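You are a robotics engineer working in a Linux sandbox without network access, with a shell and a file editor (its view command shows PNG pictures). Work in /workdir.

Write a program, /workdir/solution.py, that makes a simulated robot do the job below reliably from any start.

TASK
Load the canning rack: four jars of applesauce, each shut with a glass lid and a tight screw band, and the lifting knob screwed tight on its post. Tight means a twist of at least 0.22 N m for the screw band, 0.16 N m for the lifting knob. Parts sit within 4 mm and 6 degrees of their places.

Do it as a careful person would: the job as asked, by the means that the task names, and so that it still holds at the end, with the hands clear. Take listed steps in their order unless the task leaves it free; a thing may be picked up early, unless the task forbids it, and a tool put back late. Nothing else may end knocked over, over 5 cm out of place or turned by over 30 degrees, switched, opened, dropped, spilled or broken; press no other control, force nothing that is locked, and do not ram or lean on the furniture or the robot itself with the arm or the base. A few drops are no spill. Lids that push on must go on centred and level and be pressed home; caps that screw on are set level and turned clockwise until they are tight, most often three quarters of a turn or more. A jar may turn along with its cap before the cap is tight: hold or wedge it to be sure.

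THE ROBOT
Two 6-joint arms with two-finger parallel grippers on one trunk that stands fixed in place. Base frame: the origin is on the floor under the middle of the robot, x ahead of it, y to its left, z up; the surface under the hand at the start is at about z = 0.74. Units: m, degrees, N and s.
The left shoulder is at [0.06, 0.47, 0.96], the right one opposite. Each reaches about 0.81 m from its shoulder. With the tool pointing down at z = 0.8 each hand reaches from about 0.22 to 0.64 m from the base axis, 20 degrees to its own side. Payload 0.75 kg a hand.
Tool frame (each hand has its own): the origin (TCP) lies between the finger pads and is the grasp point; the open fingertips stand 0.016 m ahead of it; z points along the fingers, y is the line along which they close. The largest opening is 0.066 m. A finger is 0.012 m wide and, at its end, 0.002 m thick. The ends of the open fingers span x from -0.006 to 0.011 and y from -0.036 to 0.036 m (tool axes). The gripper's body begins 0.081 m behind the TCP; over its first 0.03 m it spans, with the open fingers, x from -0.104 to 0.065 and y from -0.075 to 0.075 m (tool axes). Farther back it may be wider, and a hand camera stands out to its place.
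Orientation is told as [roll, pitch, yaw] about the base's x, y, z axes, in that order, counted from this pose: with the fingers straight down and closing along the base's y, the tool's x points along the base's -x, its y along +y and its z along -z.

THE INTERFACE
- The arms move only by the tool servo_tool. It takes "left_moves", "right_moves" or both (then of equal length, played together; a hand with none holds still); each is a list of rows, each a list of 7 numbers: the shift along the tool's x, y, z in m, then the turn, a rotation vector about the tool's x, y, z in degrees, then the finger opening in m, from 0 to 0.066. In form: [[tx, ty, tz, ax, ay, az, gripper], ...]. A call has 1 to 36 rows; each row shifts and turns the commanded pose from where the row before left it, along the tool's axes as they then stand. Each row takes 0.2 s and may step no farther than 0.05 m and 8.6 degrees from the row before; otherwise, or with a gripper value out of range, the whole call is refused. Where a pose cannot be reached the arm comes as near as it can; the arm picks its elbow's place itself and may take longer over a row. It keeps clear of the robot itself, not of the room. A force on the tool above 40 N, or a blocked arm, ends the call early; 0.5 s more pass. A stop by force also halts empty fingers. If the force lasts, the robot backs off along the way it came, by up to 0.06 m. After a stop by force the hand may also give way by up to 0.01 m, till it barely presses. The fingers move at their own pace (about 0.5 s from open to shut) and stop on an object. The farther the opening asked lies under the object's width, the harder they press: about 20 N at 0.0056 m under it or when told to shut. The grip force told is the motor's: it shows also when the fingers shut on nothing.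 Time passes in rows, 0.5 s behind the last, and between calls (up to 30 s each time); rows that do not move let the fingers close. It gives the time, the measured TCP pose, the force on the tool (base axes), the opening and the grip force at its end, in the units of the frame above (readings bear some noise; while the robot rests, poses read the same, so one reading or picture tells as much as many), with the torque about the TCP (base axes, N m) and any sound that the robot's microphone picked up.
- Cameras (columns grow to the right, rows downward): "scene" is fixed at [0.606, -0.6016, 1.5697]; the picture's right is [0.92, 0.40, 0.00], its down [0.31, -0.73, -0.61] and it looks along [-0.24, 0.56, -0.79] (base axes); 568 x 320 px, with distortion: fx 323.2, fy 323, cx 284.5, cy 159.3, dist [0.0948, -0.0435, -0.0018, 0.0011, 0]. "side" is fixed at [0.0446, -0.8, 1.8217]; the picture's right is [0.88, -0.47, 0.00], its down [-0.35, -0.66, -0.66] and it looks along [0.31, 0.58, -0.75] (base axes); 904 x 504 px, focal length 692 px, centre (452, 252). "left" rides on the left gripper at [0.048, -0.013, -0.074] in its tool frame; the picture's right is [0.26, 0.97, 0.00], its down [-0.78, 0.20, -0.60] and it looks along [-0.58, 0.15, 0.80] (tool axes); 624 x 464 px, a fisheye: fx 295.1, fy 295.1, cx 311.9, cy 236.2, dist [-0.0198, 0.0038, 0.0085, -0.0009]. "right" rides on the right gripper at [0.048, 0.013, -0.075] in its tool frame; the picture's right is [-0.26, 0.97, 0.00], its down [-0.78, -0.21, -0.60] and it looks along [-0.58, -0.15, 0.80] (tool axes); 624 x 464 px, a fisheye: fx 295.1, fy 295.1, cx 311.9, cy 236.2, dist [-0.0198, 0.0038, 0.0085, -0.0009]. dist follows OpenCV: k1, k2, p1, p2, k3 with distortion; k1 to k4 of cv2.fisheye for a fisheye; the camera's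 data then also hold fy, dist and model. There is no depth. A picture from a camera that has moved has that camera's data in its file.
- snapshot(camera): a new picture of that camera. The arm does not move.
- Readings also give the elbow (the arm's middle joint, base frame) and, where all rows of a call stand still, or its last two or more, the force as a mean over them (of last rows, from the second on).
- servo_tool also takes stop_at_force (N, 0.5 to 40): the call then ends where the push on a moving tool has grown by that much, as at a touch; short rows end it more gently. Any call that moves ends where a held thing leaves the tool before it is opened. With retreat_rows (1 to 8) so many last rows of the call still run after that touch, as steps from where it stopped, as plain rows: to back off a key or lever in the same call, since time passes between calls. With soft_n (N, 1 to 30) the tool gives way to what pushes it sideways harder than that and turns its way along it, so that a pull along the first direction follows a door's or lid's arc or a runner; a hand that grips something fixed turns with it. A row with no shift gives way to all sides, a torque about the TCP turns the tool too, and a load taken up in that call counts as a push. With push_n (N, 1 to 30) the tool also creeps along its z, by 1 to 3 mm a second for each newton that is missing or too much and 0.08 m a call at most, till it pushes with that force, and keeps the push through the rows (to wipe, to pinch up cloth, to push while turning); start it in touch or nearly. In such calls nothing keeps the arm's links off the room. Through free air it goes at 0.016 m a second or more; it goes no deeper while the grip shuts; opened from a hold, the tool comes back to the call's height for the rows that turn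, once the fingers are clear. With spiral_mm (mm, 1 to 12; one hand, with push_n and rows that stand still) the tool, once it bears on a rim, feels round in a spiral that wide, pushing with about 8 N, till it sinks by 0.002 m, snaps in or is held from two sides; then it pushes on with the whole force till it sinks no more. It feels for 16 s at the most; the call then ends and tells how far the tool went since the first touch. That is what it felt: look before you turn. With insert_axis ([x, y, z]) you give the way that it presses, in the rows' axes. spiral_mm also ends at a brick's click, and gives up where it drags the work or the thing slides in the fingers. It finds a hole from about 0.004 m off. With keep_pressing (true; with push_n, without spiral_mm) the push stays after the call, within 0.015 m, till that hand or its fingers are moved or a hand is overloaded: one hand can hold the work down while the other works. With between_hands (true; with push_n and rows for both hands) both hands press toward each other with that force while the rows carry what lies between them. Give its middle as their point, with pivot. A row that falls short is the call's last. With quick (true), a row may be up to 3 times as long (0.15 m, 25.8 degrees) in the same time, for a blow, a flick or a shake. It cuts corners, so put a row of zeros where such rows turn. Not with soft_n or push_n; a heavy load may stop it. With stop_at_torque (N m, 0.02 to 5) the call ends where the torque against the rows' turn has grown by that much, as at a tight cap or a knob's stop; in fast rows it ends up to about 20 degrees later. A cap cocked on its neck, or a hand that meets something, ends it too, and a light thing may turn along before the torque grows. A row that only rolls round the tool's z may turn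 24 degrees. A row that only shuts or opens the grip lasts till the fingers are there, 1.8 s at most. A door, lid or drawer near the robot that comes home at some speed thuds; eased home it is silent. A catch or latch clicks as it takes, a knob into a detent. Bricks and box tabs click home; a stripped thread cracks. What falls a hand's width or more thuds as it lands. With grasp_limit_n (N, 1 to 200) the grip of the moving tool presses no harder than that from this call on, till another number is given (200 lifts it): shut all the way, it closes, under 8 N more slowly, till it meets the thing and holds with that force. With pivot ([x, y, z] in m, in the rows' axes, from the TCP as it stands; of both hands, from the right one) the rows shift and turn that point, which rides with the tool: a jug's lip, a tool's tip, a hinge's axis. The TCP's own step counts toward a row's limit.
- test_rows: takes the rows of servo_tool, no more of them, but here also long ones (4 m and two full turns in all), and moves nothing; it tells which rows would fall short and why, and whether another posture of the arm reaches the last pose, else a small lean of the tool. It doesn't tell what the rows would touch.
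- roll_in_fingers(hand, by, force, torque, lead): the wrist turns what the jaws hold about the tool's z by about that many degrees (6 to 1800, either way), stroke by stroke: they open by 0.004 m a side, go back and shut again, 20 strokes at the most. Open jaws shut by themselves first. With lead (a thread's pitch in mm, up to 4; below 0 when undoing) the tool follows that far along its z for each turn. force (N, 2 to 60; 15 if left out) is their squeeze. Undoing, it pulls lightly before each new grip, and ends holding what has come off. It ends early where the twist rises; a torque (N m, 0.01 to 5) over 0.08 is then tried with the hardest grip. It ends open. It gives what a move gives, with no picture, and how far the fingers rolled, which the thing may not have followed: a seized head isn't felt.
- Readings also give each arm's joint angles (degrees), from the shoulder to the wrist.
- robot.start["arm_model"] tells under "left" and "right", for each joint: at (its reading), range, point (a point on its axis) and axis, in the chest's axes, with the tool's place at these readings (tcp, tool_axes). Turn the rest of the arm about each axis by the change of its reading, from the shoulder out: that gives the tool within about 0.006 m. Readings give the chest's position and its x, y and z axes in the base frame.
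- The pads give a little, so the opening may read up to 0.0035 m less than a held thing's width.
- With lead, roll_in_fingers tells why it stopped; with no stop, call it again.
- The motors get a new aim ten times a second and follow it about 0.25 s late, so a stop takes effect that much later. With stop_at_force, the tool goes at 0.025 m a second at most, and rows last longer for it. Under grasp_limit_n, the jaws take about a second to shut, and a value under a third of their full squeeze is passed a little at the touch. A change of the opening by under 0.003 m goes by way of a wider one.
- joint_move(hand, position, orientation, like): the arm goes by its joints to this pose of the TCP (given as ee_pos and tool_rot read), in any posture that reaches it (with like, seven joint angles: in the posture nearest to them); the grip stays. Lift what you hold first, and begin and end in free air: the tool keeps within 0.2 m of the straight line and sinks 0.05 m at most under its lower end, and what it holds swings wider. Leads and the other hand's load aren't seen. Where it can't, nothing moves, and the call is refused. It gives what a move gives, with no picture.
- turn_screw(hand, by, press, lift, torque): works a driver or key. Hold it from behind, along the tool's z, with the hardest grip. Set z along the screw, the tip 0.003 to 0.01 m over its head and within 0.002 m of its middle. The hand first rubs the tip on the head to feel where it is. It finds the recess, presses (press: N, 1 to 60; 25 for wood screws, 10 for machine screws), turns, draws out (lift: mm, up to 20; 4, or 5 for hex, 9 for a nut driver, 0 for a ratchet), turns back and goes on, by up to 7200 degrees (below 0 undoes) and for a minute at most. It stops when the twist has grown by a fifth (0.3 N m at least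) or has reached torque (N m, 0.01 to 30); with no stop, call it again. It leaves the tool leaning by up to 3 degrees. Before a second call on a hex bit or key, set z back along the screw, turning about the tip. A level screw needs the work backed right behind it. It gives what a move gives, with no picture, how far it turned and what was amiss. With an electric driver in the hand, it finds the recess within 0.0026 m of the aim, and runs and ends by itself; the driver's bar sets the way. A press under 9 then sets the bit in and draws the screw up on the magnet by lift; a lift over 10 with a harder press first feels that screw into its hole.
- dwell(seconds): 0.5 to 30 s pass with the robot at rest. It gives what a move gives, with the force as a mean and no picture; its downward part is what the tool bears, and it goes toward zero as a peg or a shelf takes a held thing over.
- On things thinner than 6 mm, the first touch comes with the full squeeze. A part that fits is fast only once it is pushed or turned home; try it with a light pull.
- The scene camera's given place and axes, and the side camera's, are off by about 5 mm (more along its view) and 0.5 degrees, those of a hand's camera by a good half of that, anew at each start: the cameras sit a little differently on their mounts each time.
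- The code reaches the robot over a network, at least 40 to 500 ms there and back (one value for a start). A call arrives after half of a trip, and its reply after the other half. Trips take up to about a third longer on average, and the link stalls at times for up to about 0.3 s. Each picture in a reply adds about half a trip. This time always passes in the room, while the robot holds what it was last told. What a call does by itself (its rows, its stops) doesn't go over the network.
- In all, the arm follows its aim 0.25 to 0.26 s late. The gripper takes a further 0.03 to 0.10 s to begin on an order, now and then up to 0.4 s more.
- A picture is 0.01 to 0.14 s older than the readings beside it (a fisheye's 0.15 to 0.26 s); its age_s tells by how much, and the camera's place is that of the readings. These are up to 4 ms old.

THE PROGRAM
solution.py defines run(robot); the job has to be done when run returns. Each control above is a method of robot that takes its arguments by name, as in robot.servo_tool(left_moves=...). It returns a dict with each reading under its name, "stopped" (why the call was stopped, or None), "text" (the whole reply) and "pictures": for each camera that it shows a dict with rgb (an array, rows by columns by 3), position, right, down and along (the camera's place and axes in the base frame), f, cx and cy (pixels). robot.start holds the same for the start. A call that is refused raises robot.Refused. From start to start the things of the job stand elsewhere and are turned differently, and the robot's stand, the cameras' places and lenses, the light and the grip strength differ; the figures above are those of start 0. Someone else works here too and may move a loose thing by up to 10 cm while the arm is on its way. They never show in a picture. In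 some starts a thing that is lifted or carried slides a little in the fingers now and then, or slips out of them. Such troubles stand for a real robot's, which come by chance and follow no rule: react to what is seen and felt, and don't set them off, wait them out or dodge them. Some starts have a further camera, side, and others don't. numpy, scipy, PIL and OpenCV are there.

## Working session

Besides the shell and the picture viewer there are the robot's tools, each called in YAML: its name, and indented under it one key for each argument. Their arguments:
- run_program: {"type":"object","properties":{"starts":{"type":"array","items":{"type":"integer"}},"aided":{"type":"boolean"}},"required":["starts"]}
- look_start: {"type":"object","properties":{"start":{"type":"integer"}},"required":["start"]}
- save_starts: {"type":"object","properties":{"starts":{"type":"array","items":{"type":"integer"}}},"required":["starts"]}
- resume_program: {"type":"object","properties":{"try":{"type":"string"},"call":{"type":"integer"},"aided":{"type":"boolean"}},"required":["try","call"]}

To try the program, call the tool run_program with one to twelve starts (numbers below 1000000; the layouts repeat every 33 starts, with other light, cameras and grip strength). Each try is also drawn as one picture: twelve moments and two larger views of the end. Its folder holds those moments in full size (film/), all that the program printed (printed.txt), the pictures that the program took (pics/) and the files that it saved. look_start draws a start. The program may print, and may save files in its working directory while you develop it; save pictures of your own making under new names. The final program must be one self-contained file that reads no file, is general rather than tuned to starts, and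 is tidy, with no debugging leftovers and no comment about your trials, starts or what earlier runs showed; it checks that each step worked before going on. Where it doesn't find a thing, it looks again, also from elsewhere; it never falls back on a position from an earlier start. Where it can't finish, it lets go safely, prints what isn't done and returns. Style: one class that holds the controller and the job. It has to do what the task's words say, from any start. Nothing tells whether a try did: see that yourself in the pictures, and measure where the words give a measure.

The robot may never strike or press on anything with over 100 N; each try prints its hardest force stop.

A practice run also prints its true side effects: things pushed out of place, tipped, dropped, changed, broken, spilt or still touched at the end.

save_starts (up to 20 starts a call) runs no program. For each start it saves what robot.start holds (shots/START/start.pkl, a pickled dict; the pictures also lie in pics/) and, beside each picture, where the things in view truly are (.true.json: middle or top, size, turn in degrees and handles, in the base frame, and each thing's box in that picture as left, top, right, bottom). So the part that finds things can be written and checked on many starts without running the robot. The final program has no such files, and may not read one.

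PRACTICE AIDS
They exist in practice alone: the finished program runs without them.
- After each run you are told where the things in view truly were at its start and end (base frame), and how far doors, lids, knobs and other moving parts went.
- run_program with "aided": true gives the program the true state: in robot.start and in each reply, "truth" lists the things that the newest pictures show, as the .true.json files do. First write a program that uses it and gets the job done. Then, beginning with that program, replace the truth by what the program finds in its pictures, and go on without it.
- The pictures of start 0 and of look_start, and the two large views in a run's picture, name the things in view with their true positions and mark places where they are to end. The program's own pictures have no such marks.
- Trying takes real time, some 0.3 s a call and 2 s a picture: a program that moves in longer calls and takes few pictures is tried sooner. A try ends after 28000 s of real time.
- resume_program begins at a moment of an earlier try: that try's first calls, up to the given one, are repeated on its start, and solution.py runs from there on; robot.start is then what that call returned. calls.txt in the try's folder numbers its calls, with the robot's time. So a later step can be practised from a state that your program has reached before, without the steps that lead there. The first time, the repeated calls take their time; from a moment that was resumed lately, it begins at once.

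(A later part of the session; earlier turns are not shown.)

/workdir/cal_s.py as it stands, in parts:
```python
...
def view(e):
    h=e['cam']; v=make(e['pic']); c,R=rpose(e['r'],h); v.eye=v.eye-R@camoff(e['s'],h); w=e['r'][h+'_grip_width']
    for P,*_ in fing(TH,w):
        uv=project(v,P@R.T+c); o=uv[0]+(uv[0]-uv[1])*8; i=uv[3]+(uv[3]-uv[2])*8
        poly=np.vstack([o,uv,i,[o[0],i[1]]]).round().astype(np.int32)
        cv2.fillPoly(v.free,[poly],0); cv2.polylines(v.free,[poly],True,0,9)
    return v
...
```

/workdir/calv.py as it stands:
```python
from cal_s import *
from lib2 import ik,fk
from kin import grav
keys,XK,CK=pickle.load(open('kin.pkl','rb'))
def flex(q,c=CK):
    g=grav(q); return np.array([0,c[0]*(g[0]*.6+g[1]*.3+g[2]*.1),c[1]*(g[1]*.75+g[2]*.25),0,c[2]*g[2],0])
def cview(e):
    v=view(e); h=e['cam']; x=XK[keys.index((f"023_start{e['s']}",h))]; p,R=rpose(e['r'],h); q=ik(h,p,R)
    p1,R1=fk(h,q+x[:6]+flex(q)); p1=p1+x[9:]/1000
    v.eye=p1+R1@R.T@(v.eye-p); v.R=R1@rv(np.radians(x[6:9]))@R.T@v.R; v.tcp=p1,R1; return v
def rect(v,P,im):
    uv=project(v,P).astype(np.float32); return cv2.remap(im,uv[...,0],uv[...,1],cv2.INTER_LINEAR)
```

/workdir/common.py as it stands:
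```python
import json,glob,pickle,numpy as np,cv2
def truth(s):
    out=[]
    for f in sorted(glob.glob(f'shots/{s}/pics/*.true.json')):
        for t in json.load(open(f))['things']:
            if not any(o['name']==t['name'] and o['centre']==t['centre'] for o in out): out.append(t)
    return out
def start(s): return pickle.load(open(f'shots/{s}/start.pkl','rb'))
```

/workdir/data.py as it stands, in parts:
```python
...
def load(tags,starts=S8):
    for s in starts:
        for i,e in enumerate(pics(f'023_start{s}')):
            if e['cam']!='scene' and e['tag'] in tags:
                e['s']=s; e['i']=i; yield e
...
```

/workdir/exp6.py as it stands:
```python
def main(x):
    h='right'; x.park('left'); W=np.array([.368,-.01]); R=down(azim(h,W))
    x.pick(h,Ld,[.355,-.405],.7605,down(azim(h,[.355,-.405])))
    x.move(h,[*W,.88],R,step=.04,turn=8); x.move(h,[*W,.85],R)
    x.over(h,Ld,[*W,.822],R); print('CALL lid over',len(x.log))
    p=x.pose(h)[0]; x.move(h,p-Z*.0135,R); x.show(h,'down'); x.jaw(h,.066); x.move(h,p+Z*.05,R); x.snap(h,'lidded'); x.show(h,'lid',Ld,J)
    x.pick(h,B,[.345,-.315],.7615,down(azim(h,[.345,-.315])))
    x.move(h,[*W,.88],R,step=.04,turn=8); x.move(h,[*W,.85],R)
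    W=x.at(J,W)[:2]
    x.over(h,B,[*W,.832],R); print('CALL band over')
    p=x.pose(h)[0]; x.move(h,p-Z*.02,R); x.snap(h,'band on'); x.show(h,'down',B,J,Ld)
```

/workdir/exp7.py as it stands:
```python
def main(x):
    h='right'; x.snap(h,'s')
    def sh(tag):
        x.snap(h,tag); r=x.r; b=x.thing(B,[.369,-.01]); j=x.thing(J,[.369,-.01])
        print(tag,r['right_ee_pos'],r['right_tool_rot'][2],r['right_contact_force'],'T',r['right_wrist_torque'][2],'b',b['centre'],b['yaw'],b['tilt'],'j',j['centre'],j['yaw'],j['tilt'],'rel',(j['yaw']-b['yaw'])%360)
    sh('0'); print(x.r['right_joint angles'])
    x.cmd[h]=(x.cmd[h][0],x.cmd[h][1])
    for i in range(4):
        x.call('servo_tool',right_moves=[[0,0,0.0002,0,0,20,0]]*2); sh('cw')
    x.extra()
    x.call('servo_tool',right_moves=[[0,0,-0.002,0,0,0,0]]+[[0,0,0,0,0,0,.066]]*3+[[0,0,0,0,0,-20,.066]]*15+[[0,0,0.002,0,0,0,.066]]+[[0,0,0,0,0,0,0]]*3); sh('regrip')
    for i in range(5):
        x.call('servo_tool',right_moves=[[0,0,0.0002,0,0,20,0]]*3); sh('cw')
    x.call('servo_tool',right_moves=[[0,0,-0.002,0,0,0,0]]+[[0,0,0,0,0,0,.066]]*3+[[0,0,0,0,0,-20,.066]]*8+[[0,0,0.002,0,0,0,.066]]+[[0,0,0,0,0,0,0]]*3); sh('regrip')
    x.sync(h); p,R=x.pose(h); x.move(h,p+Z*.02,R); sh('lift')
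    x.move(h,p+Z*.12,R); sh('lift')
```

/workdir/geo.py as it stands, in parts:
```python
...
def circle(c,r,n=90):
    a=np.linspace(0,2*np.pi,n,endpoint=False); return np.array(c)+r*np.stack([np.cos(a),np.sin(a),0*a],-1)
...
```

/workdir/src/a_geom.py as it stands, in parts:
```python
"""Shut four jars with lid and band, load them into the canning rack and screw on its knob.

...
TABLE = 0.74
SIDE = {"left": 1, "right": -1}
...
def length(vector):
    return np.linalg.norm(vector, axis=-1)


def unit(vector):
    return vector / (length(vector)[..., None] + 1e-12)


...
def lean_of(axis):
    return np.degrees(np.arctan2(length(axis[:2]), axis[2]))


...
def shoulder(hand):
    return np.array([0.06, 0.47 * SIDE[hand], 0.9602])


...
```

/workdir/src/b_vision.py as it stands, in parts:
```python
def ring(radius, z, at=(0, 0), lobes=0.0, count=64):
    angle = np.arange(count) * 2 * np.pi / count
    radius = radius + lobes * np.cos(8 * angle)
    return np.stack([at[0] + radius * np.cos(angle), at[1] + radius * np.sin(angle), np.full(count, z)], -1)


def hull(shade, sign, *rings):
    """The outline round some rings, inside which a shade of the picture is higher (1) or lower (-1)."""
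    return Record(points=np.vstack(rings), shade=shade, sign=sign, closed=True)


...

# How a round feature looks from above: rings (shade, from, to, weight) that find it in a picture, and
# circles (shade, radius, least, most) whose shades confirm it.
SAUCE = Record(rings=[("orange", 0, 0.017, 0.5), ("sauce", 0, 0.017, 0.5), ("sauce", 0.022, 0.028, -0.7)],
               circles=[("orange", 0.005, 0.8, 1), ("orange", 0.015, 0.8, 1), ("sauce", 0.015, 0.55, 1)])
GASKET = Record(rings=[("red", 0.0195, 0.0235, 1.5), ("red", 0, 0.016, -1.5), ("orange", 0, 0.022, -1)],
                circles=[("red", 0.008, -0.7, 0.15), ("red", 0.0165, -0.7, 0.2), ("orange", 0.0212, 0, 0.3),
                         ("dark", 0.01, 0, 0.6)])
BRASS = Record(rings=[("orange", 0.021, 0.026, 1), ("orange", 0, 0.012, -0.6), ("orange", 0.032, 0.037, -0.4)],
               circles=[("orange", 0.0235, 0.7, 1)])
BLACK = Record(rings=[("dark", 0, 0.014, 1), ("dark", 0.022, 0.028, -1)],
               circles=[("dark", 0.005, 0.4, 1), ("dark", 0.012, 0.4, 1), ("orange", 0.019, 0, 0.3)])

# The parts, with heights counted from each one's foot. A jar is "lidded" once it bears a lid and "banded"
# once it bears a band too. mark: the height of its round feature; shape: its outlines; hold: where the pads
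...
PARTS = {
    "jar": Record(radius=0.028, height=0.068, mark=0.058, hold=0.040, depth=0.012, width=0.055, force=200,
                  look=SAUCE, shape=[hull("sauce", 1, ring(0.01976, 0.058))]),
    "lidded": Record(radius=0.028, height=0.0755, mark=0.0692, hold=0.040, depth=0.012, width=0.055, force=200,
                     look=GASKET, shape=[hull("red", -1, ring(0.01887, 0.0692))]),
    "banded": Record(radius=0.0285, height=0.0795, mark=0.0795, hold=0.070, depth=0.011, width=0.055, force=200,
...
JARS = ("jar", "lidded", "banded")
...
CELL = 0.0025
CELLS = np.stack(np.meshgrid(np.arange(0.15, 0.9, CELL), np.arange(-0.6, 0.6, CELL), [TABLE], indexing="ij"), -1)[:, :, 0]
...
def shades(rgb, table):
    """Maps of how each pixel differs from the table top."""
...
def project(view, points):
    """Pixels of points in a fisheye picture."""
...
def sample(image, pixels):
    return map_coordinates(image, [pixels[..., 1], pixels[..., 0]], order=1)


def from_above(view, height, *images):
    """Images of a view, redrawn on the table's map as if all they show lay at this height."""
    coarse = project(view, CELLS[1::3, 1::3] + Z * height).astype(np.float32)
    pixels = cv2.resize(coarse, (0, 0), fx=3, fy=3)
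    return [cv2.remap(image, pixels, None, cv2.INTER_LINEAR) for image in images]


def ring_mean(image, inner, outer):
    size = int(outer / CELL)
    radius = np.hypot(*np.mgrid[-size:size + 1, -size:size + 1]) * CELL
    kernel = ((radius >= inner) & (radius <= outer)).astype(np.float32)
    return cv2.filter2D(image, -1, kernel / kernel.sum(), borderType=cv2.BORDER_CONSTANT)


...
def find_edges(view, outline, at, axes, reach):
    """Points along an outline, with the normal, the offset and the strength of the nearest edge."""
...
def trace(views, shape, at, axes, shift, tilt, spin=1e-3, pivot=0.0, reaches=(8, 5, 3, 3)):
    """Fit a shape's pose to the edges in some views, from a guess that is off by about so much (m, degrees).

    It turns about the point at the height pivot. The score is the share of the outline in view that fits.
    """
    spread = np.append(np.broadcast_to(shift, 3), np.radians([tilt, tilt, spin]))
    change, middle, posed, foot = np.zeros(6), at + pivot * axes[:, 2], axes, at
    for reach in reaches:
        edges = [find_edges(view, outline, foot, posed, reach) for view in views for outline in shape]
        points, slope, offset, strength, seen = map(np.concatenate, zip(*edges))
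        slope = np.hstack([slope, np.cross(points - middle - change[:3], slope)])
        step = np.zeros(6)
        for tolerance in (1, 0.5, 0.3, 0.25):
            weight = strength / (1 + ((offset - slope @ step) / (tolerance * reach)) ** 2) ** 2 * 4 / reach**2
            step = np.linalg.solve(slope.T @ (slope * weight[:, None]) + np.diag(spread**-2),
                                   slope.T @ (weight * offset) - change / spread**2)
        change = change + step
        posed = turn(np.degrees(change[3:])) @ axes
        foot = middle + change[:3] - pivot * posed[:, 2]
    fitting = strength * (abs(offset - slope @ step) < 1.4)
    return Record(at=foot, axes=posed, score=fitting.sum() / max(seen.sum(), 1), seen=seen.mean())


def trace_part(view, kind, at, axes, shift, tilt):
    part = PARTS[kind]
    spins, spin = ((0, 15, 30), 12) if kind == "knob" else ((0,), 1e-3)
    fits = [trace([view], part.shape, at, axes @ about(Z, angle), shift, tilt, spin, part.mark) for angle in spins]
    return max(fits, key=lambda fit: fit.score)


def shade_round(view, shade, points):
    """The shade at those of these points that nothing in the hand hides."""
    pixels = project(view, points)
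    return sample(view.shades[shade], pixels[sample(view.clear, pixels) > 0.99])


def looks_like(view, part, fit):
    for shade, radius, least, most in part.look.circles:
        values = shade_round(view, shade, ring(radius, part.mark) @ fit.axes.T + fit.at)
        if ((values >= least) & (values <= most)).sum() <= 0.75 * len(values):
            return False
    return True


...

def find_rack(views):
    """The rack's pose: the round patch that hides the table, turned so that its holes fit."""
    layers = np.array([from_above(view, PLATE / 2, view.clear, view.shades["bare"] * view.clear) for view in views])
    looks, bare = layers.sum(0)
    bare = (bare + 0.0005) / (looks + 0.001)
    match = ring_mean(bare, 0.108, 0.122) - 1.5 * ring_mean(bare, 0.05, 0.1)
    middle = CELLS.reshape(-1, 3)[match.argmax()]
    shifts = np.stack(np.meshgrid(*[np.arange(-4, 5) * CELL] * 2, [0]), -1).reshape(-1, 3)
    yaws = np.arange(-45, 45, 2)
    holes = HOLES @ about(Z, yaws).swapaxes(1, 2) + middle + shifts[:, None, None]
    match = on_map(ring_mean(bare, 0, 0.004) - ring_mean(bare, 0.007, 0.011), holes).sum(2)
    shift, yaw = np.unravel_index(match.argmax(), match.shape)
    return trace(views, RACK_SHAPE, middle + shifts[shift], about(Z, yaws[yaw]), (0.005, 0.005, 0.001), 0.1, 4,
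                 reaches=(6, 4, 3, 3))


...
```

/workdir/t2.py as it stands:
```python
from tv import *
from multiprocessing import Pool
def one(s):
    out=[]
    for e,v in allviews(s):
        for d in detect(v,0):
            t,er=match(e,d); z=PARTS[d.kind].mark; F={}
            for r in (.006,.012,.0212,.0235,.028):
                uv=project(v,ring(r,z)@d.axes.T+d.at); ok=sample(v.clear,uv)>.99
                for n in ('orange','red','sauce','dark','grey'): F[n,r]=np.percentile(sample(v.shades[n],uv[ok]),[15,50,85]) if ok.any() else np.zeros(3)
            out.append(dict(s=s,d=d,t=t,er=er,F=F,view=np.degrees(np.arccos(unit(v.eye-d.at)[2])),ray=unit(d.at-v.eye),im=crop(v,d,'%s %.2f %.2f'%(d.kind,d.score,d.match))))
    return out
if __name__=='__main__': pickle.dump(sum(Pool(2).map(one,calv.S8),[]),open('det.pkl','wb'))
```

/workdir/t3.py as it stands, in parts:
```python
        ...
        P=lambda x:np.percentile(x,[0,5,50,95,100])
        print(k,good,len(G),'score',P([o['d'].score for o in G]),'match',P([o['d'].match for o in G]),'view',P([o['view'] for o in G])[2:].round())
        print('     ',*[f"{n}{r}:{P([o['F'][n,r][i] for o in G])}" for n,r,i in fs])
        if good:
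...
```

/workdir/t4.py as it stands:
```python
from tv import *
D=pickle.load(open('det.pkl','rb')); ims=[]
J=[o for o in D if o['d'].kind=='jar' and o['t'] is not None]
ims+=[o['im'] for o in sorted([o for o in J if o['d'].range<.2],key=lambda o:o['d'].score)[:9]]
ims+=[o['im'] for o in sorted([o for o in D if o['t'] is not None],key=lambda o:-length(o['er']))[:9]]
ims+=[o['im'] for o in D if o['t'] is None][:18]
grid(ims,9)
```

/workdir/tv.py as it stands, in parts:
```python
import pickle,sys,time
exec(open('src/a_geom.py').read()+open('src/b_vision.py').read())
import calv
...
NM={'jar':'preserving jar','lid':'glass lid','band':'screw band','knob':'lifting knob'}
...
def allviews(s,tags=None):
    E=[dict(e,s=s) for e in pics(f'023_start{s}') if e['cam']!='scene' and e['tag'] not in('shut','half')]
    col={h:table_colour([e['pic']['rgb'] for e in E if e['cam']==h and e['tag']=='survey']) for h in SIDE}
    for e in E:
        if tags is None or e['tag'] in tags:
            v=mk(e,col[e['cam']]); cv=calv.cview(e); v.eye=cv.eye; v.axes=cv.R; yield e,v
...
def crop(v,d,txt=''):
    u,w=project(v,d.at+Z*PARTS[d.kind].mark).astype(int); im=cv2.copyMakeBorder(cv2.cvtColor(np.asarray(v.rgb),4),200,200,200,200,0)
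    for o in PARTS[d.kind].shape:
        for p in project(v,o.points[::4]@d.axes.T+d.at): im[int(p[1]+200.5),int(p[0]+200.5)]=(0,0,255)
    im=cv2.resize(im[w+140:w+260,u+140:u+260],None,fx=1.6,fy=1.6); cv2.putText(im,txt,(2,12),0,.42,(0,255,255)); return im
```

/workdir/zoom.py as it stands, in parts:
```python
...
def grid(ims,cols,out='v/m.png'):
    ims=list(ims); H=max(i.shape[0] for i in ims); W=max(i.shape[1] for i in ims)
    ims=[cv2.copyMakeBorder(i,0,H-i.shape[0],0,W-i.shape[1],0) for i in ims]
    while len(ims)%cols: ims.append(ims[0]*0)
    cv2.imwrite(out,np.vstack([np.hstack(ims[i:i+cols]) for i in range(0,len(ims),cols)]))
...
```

View /workdir/v/m.png

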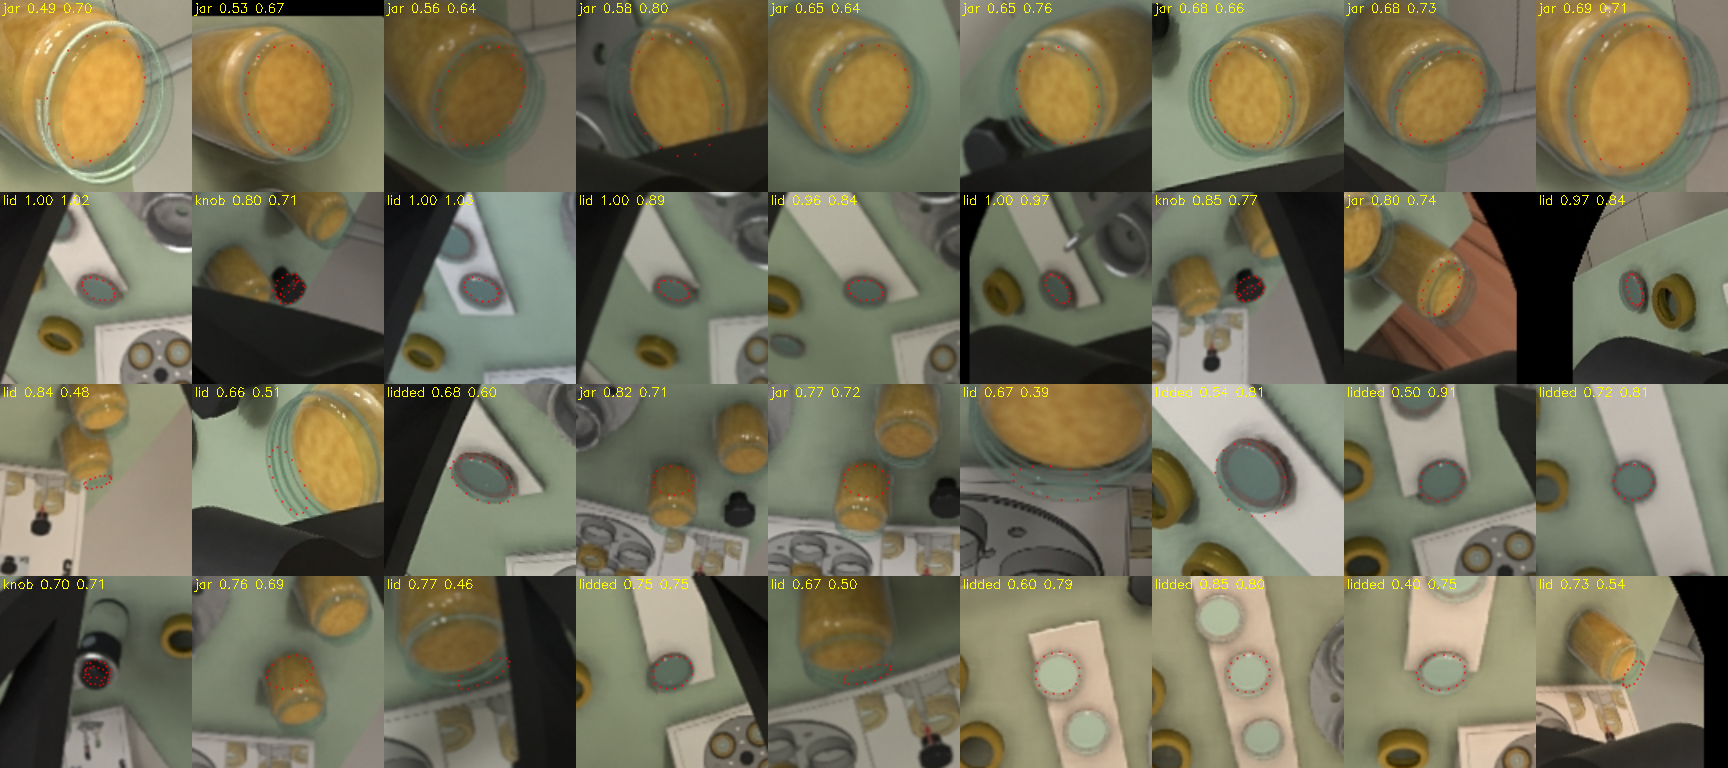

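```bash
cd /workdir; cat > tcal.py <<'E'
from tv import *
def calshape(items,mk,th,sh=(.001,.001,.0003),tl=.3,rounds=4,tsig=.002,show=True):
    th=np.array(th,float); th0=th.copy()
    for rd in range(rounds):
        S=mk(th); H=np.eye(len(th))/tsig**2; g=-(th-th0)/tsig**2; fits=[]
        dS=[mk(th+2e-4*e) for e in np.eye(len(th))]
        for v,at,ax in items:
            f=trace([v],S,at,ax,sh,tl,pivot=.03,reaches=(6,4,3,3)); fits.append(f)
            A=[];B=[];r=[];w=[]
            for m,o in enumerate(S):
                P,sl,off,st,seen=find_edges(v,o,f.at,f.axes,3)
                W=o.points@f.axes.T+f.at; k=length(P[:,None]-W).argsort(1)[:,:2]
                dd=length(P[:,None]-W[k]); ww=dd[:,::-1]/(dd.sum(1)[:,None]+1e-12)
                B.append(np.stack([((((d[m].points-o.points)@f.axes.T/2e-4)[k]*ww[...,None]).sum(1)*sl).sum(1) for d in dS],1))
                A.append(np.hstack([sl,np.cross(P-f.at,sl)[:,:2]])); r.append(off); w.append(st/(1+(off/1.5)**2)**2)
            A,B,r,w=map(np.concatenate,(A,B,r,w)); sg=np.r_[np.broadcast_to(sh,3),np.radians([tl,tl])]; x=np.r_[f.at-at,0,0]
            Hi=np.linalg.inv(A.T@(A*w[:,None])+np.diag(sg**-2.)); Hab=A.T@(B*w[:,None]); ga=A.T@(w*r)-x/sg**2
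            H+=B.T@(B*w[:,None])-Hab.T@Hi@Hab; g+=B.T@(w*r)-Hab.T@Hi@ga
        th=th+np.linalg.solve(H,g)
    if show: print(np.round(th*1000,2),'score',np.percentile([f.score for f in fits],[0,10,50]),'xy',np.percentile([length((f.at-i[1])[:2])*1000 for f,i in zip(fits,items)],[50,90,100]))
    return th,fits
def big(v,shape,at,axes,txt='',half=100,k=1.5,ctr=.04):
    u,w=project(v,at+axes[:,2]*ctr).astype(int); im=cv2.copyMakeBorder(cv2.cvtColor(np.asarray(v.rgb),4),400,400,400,400,0)
    im=cv2.resize(im[w+400-half:w+400+half,u+400-half:u+400+half],None,fx=k,fy=k,interpolation=cv2.INTER_CUBIC)
    for o in shape:
        P,sl,off,st,seen=find_edges(v,o,at,axes,3)
        for p,f,s,e in zip(project(v,P),off,st,seen):
            cv2.circle(im,(int((p[0]-u+half+.5)*k),int((p[1]-w+half+.5)*k)),1,(255,0,0) if not e else (0,255,0) if s>.5 and abs(f)<1.4 else (0,0,255),-1)
    cv2.putText(im,txt,(2,12),0,.45,(0,255,255)); return im
E
cat > t5.py <<'E'
from tcal import *
items=[]
for s in calv.S8:
    for e,v in allviews(s,('hi preserving jar','lo preserving jar','survey')):
        for t in e['truth']:
            if t['name']==NM['jar']:
                at=np.array(t['centre'])*[1,1,0]+Z*TABLE; d=v.eye-at-Z*.058
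                if length(d)<(.25 if e['tag']!='survey' else .33) and unit(d)[2]>.6 and (sample(v.clear,project(v,ring(.03,.05)+at))>.99).mean()>.9:
                    v.shades={k:v.shades[k] for k in('orange','sauce','red')}; items.append((v,at,np.eye(3)))
print(len(items))
mk=lambda t:[hull('orange',1,ring(t[0],t[1]),ring(t[2],.010),ring(t[2],t[3]),ring(t[4],.058))]
th,f1=calshape(items,mk,[.024,.004,.026,.046,.020],rounds=6)
mk2=lambda t:[hull('sauce',1,ring(t[0],t[1]))]
th2,f2=calshape(items,mk2,[.0198,.058])
S=mk(th)+mk2(th2)
for nm,SS in(('hull',mk(th)),('disc',mk2(th2)),('both',S)):
    F=[trace([v],SS,at+[.003,-.002,0],ax,(.005,.005,.0005),1,pivot=.058) for v,at,ax in items]
    n=[length(v.eye-at)<.25 for v,at,ax in items]
    print(nm,np.percentile([f.score for f in F],[0,10,50]),np.percentile([length((f.at+f.axes[:,2]*.058-i[1])[:2])*1000 for f,i,k in zip(F,items,n) if k],[50,90,100]))
k=np.argsort([f.score for f in F]); d=np.argsort([length(v.eye-at) for v,at,ax in items])
grid([big(items[i][0],S,F[i].at,F[i].axes,'%.2f'%F[i].score) for i in list(k[:5])+list(d[:5])],5)
E
python t5.py
```

```text
118
[23.63  4.14 24.99 49.59 20.14] score [0.35 0.58 0.68] xy [0.65 1.38 2.39]
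[19.71 57.11] score [0.31 0.5  0.66] xy [0.67 1.47 3.45]
hull [0.48 0.57 0.69] [0.91 1.65 4.53]
disc [0.29 0.45 0.65] [1.04 2.73 4.53]
both [0.26 0.58 0.67] [0.8  1.7  4.49]
```

View /workdir/v/m.png

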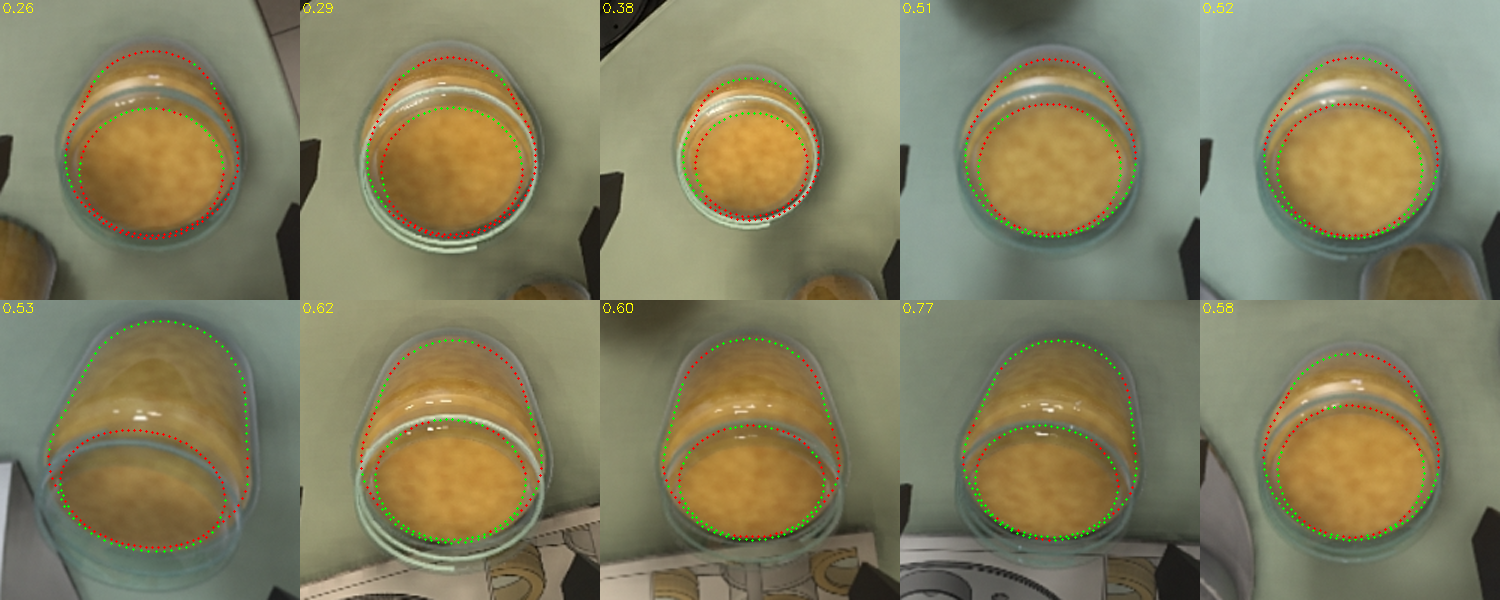

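```bash
cd /workdir; python - <<'E'
s=open('src/b_vision.py').read()
s=s.replace('''# How a round feature looks from above: rings (shade, from, to, weight) that find it in a picture, and
# circles (shade, radius, least, most) whose shades confirm it.
SAUCE = Record(rings''','''# How a round feature looks from above: rings (shade, from, to, weight) that find it in a picture, circles
# (shade, radius, least, most) whose shades confirm it, and the share of its outline that has to fit.
SAUCE = Record(score=0.6,
               rings''')
s=s.replace("GASKET = Record(rings","GASKET = Record(score=0.8,\n                rings").replace("BRASS = Record(rings","BRASS = Record(score=0.75,\n               rings").replace("BLACK = Record(rings","BLACK = Record(score=0.78,\n               rings")
s=s.replace('''look=SAUCE, shape=[hull("sauce", 1, ring(0.01976, 0.058))]),''','''look=SAUCE, shape=[hull("sauce", 1, ring(0.0197, 0.0575)),
                                     hull("orange", 1, *FILLING, ring(0.0201, 0.058))]),''')
s=s.replace('''# The parts, with heights''','''FILLING = ring(0.0236, 0.004), ring(0.025, 0.01), ring(0.025, 0.0496)

# The parts, with heights''')
s=s.replace("fitting = strength * (abs(offset - slope @ step) < 1.4)","fitting = strength * (abs(offset - slope @ step) < 1 + 0.0005 * length(slope[:, :3]))")
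a=s.index("def looks_like"); b=s.index("def find_rack")
s=s[:a]+'''def looks_like(view, kind, fit):
    """Whether a fit is good and shows the part's own shades, and for a jar the sauce behind its near wall."""
    part = PARTS[kind]
    checks = [(shade, ring(radius, part.mark) @ fit.axes.T, *limits) for shade, radius, *limits in part.look.circles]
    if kind in JARS:
        wall = 0.025 * unit((view.eye - fit.at) * [1, 1, 0])
        checks.append(("orange", wall + np.outer(np.linspace(0.025, 0.04, 6), Z), 0.15, 1))
    for shade, points, least, most in checks:
        values = shade_round(view, shade, fit.at + points)
        if ((values >= least) & (values <= most)).sum() < 0.75 * len(values):
            return False
    return fit.score > part.look.score and fit.seen > 0.7


def detect(view, slack):
    """The parts that stand on the table, on the lid board or in the rack; slack allows for a poor calibration."""
    found = []
    for kind, part in PARTS.items():
        names = {name for name, *_ in part.look.rings}
        clear, *layers = from_above(view, part.mark + 0.003, view.clear, *(view.shades[name] for name in names))
        layers = dict(zip(names, layers))
        match = sum(weight * ring_mean(layers[name], inner, outer) for name, inner, outer, weight in part.look.rings)
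        match *= (unit(view.eye - CELLS - Z * part.mark)[..., 2] > 0.5) & (ring_mean(clear, 0, 0.022) > 0.7)
        raised = 0.009 if kind in ("lid", "banded") else 0.0
        tilt = 15 if kind == "lid" else 1 + 100 * slack
        for cell in CELLS[(match == cv2.dilate(match, np.ones((15, 15)))) & (match > 0.4)]:
            fit = trace_part(view, kind, cell + Z * 0.003, np.eye(3), 0.02, tilt)
            ray = fit.at + Z * part.mark - view.eye
            excess = fit.at[2] - np.clip(fit.at[2], TABLE, TABLE + raised)
            if abs(excess) > 0.004 + 0.03 * length(ray) + slack:
                continue
            shift = 0.005, 0.005, 0.0005 + slack + raised / 9
            fit = trace_part(view, kind, fit.at - ray * excess / ray[2], fit.axes, shift, tilt)
            around = shade_round(view, "bare", ring(0.052, TABLE, fit.at))
            if looks_like(view, kind, fit) and (kind == "banded" or around.sum() > 0.2 * len(around)):
                found.append(Record(kind=kind, at=fit.at, axes=fit.axes, range=length(ray), score=fit.score))
    return found


'''+s[b:]
open('src/b_vision.py','w').write(s)
s=open('t2.py').read().replace("'%s %.2f %.2f'%(d.kind,d.score,d.match)","'%s %.2f'%(d.kind,d.score)").replace("    for e,v in allviews(s):\n        for d in detect(v,0):","""    for e,v in allviews(s):
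        DD=detect(v,0)
        for k,n in NM.items():
            if e['tag'] in('hi '+n,'lo '+n):
                t=min([t for t in e['truth'] if t['name']==n] or [None],key=lambda t:t and length((t['centre']-v.eye)[:2]))
                if t and not any(match(e,d)[0] is t for d in DD): out.append(dict(s=s,miss=k,t=t,tag=e['tag'],im=crop(v,Record(kind=k,at=t['centre']-Z*PARTS[k].height/2,axes=np.eye(3)),'MISS '+e['tag'][:2]),d=Record(kind='miss',range=9)))
        for d in DD:""")
open('t2.py','w').write(s)
s=open('t3.py').read().replace(",'match',P([o['d'].match for o in G])","").replace("print('     ',*[","0 and print('     ',*[")
open('t3.py','w').write(s)
open('t4.py','w').write('''from tv import *
D=pickle.load(open('det.pkl','rb'))
ims=[o['im'] for o in D if 'miss' in o][:27]+[o['im'] for o in D if o['t'] is None][:18]
print(len([o for o in D if 'miss' in o]),len([o for o in D if o['t'] is None]))
grid(ims,9)
''')
E
time python t2.py; python t3.py; python t4.py
```

```text
jar 1 101 score [0.49 0.55 0.75 0.96 1.  ] view [27. 39. 50.]
      xy [0.9  1.58 3.86]
      range 0.2 21 along -0.0+-0.4 lat [0.88 1.5 ] tilt 
      range 0.3 17 along 0.1+-0.8 lat [1.08 1.86] tilt 
      range 0.5 63 along -0.2+-1.1 lat [1.12 2.14] tilt 
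jar 0 4 score [0.73 0.74 0.77 0.81 0.82] view [41. 44. 44.]
lid 1 377 score [0.67 0.83 1.   1.   1.  ] view [37. 57. 60.]
      xy [0.63 1.52 3.98]
      range 0.2 104 along -1.2+-1.0 lat [0.44 1.03] tilt [0.96 1.74]
      range 0.3 65 along -1.8+-2.7 lat [1.2  2.24] tilt [1.23 7.11]
      range 0.5 185 along 1.5+-3.1 lat [0.83 1.8 ] tilt [1.87 4.23]
lid 0 6 score [0.66 0.66 0.7  0.82 0.84] view [54. 59. 60.]
lidded 0 14 score [0.4  0.41 0.6  0.86 0.86] view [34. 45. 45.]
band 1 297 score [0.73 0.96 1.   1.   1.  ] view [38. 55. 59.]
      xy [0.48 1.13 2.12]
      range 0.2 115 along -0.7+-0.4 lat [0.37 0.92] tilt 
      range 0.3 24 along -0.5+-0.6 lat [0.48 0.97] tilt 
      range 0.5 126 along -0.4+-0.7 lat [0.77 1.84] tilt 
knob 1 65 score [0.73 0.77 0.99 1.   1.  ] view [23. 52. 56.]
      xy [0.96 1.4  1.93]
      range 0.2 19 along -0.8+-0.2 lat [0.84 1.14] tilt 
      range 0.3 5 along -1.6+-0.8 lat [1.19 2.16] tilt 
      range 0.5 38 along -1.3+-1.1 lat [1.4  2.93] tilt 
knob 0 3 score [0.56 0.58 0.7  0.73 0.74] view [47. 51. 51.]
0 27multiprocessing.pool.RemoteTraceback: 
"""
Traceback (most recent call last):
  File "/workdir/t2.py", line 10, in one
    if t and not any(match(e,d)[0] is t for d in DD): out.append(dict(s=s,miss=k,t=t,tag=e['tag'],im=crop(v,Record(kind=k,at=t['centre']-Z*PARTS[k].height/2,axes=np.eye(3)),'MISS '+e['tag'][:2]),d=Record(kind='miss',range=9)))
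                                                                                                     ~~~~^^^^^^^^^^^^^^^^^^^^^^^^^^^^^^^^^^^^^^^^^^^^^^^^^^^^^^^^^^^^^^^^^^^^^^^^^^^^^^^^^^^^^^^^^
  File "/workdir/tv.py", line 29, in crop
    im=cv2.resize(im[w+140:w+260,u+140:u+260],None,fx=1.6,fy=1.6); cv2.putText(im,txt,(2,12),0,.42,(0,255,255)); return im
cv2.error: OpenCV(4.12.0) /io/opencv/modules/imgproc/src/resize.cpp:4208: error: (-215:Assertion failed) !ssize.empty() in function 'resize'

"""

The above exception was the direct cause of the following exception:

Traceback (most recent call last):
  File "/workdir/t2.py", line 18, in <module>
    if __name__=='__main__': pickle.dump(sum(Pool(2).map(one,calv.S8),[]),open('det.pkl','wb'))
                                             ~~~~~~~~~~~^^^^^^^^^^^^^
cv2.error: OpenCV(4.12.0) /io/opencv/modules/imgproc/src/resize.cpp:4208: error: (-215:Assertion failed) !ssize.empty() in function 'resize'


real	1m0.200s
user	1m47.980s
sys	0m1.176s
```

View /workdir/v/m.png

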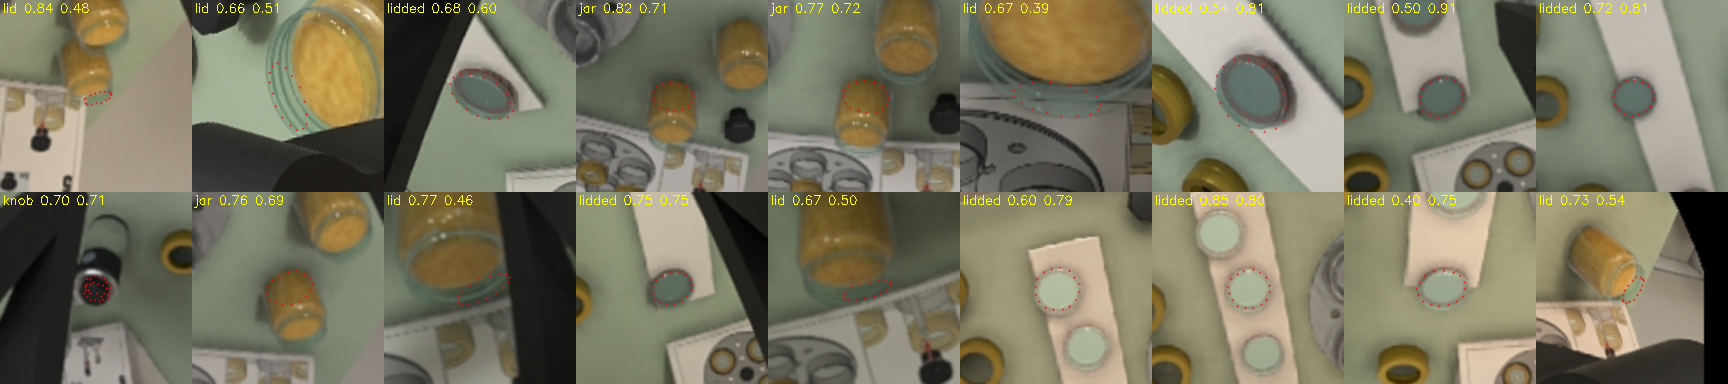

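```bash
cd /workdir; sed -i 's/u,w=project(v,d.at+Z\*PARTS\[d.kind\].mark).astype(int); im=/u,w=np.clip(project(v,d.at+Z*PARTS[d.kind].mark),-50,[670,510]).astype(int); im=/; s/for p in project(v,o.points\[::4\]@d.axes.T+d.at): im/for p in np.clip(project(v,o.points[::4]@d.axes.T+d.at),-150,[750,600]): im/' tv.py; time python t2.py && python t3.py && python t4.py
```

```text
jar 1 201 score [0.61 0.65 0.77 0.88 0.91] view [27. 44. 55.]
      xy [0.9  1.48 4.35]
      range 0.2 90 along -0.0+-0.3 lat [0.87 1.48] tilt 
      range 0.3 21 along -0.0+-0.7 lat [0.92 1.5 ] tilt 
      range 0.5 83 along -0.1+-1.0 lat [0.8 1.9] tilt 
lid 1 367 score [0.8  0.88 1.   1.   1.  ] view [36. 56. 60.]
      xy [0.63 1.44 4.46]
      range 0.2 103 along -1.1+-1.0 lat [0.44 1.04] tilt [0.96 1.72]
      range 0.3 61 along -1.6+-2.7 lat [1.17 2.13] tilt [1.12 6.59]
      range 0.5 183 along 1.5+-3.1 lat [0.82 1.8 ] tilt [1.87 4.2 ]
lid 0 1 score [0.84 0.84 0.84 0.84 0.84] view [50. 50. 50.]
band 1 278 score [0.83 1.   1.   1.   1.  ] view [37. 54. 57.]
      xy [0.48 1.08 2.12]
      range 0.2 113 along -0.7+-0.4 lat [0.37 0.93] tilt 
      range 0.3 23 along -0.4+-0.5 lat [0.45 0.91] tilt 
      range 0.5 118 along -0.3+-0.6 lat [0.73 1.8 ] tilt 
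knob 1 59 score [0.79 0.8  1.   1.   1.  ] view [21. 50. 56.]
      xy [0.97 1.4  1.93]
      range 0.2 19 along -0.8+-0.2 lat [0.84 1.14] tilt 
      range 0.3 3 along -0.7+-0.3 lat [0.66 0.82] tilt 
      range 0.5 34 along -1.2+-0.9 lat [1.36 2.86] tilt 
47 1
real	1m1.528s
user	1m54.163s
sys	0m0.968s
```

View /workdir/v/m.png

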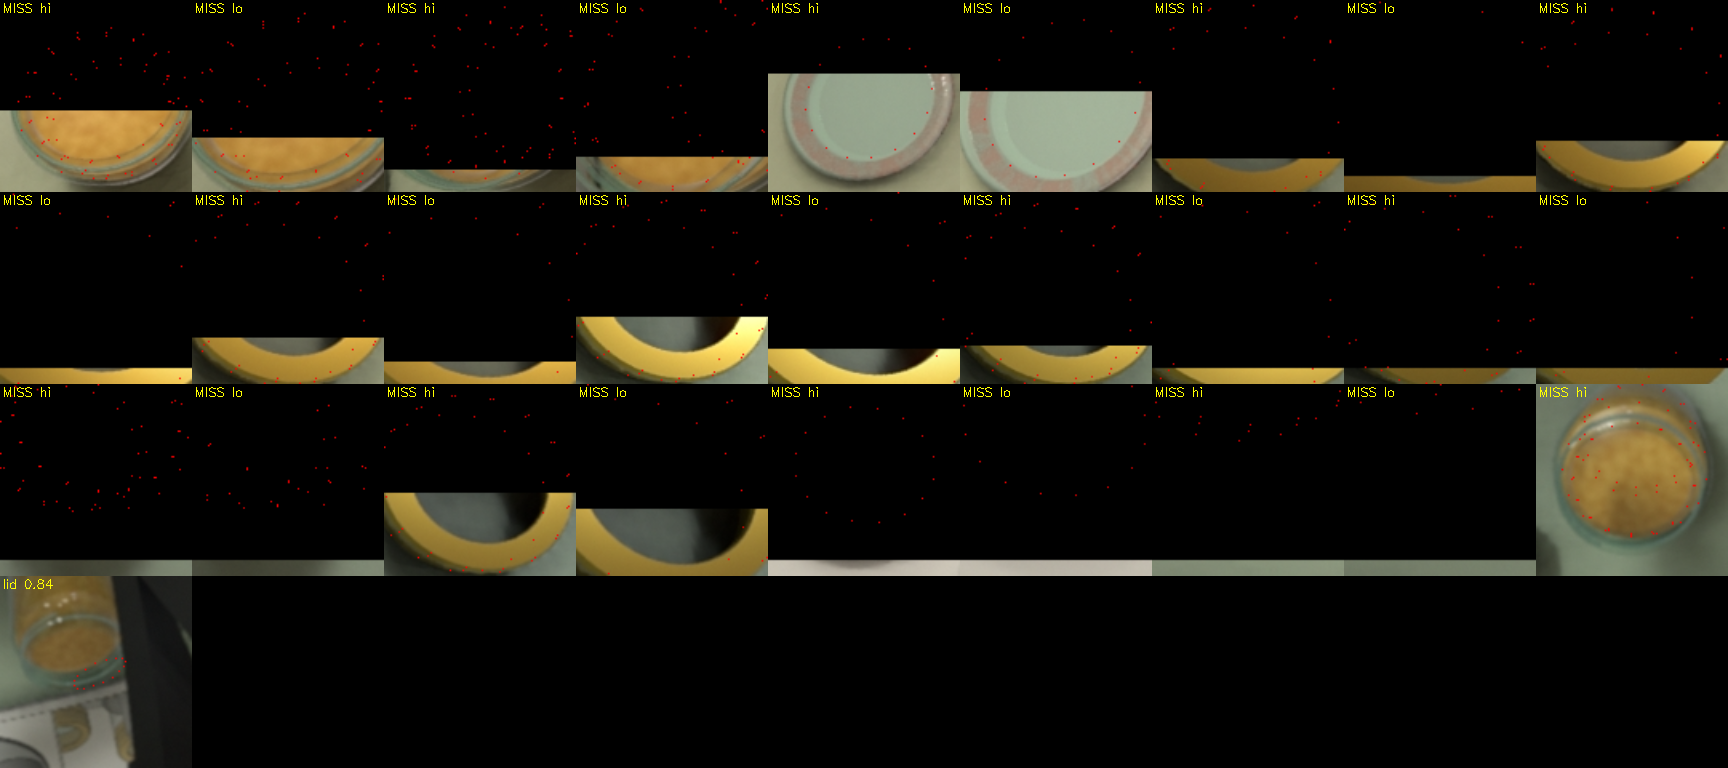

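```bash
cd /workdir; python - <<'E'
s=open('src/b_vision.py').read()
s=s.replace('''    if kind in JARS:
        wall =''','''    if kind in JARS and lean_of(view.eye - fit.at - Z * part.mark) > 25:
        wall =''')
open('src/b_vision.py','w').write(s)
E
cat > t6.py <<'E'
from tv import *
from common import truth
ims=[]
for s in calv.S8:
    V=[v for e,v in allviews(s,('survey',))]
    L=np.array([from_above(v,0,v.clear,v.shades['bare']*v.clear,v.shades['pale']*v.clear) for v in V])
    im=np.dstack([L[:,2].max(0)*.5,L[:,1].max(0),(L[:,0].max(0)<.5)*1.])
    g=cv2.morphologyEx((L[:,1].max(0)>.5).astype(np.uint8),cv2.MORPH_OPEN,np.ones((7,7)))
    T=truth(s%33); r=[t for t in T if t['name']=='canning rack'][0]; b=[t for t in T if t['name']=='lid board'][0]
    j=int((r['centre'][1]+.6)/CELL); fx=CELLS[np.nonzero(g[:,j-40:j+40].mean(1)>.3)[0][0],0,0]
    print(s%33,'rack',r['centre'][:2],r['yaw'],'front-rack %.3f'%(fx-r['centre'][0]),'board',np.round(np.subtract(b['centre'],r['centre'])[:2],3),b['yaw'],'minx %.3f'%(min(t['centre'][0] for t in T)-fx))
    im=(im*255).astype(np.uint8).copy()
    for t in T: cv2.circle(im,(int((t['centre'][1]+.6)/CELL),int((t['centre'][0]-.15)/CELL)),int(min(t['size'][:2])/2/CELL),(0,0,255),1)
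    for h in SIDE: cv2.circle(im,(int((shoulder(h)[1]+.6)/CELL),int((shoulder(h)[0]-.15)/CELL)),int(.56/CELL),(255,255,255),1)
    ims.append(im[::-1,::-1])
grid(ims,4)
E
python t6.py; grep -n "lid\|Ld" exp6.py exp7.py | head -20
```

```text
6 rack [0.523, 0.019] -92.0 front-rack -0.233 board [ 0.01 -0.19] 96.0 minx 0.040
10 rack [0.54, 0.099] -86.0 front-rack -0.252 board [-0.03 -0.17] 90.0 minx 0.047
exp6.py:3:    x.pick(h,Ld,[.355,-.405],.7605,down(azim(h,[.355,-.405])))
exp6.py:5:    x.over(h,Ld,[*W,.822],R); print('CALL lid over',len(x.log))
exp6.py:6:    p=x.pose(h)[0]; x.move(h,p-Z*.0135,R); x.show(h,'down'); x.jaw(h,.066); x.move(h,p+Z*.05,R); x.snap(h,'lidded'); x.show(h,'lid',Ld,J)
exp6.py:11:    p=x.pose(h)[0]; x.move(h,p-Z*.02,R); x.snap(h,'band on'); x.show(h,'down',B,J,Ld)Traceback (most recent call last):
  File "/workdir/t6.py", line 9, in <module>
    T=truth(s%33); r=[t for t in T if t['name']=='canning rack'][0]; b=[t for t in T if t['name']=='lid board'][0]
                                                                       ~~~~~~~~~~~~~~~~~~~~~~~~~~~~~~~~~~~~~~~~^^^
IndexError: list index out of range
```

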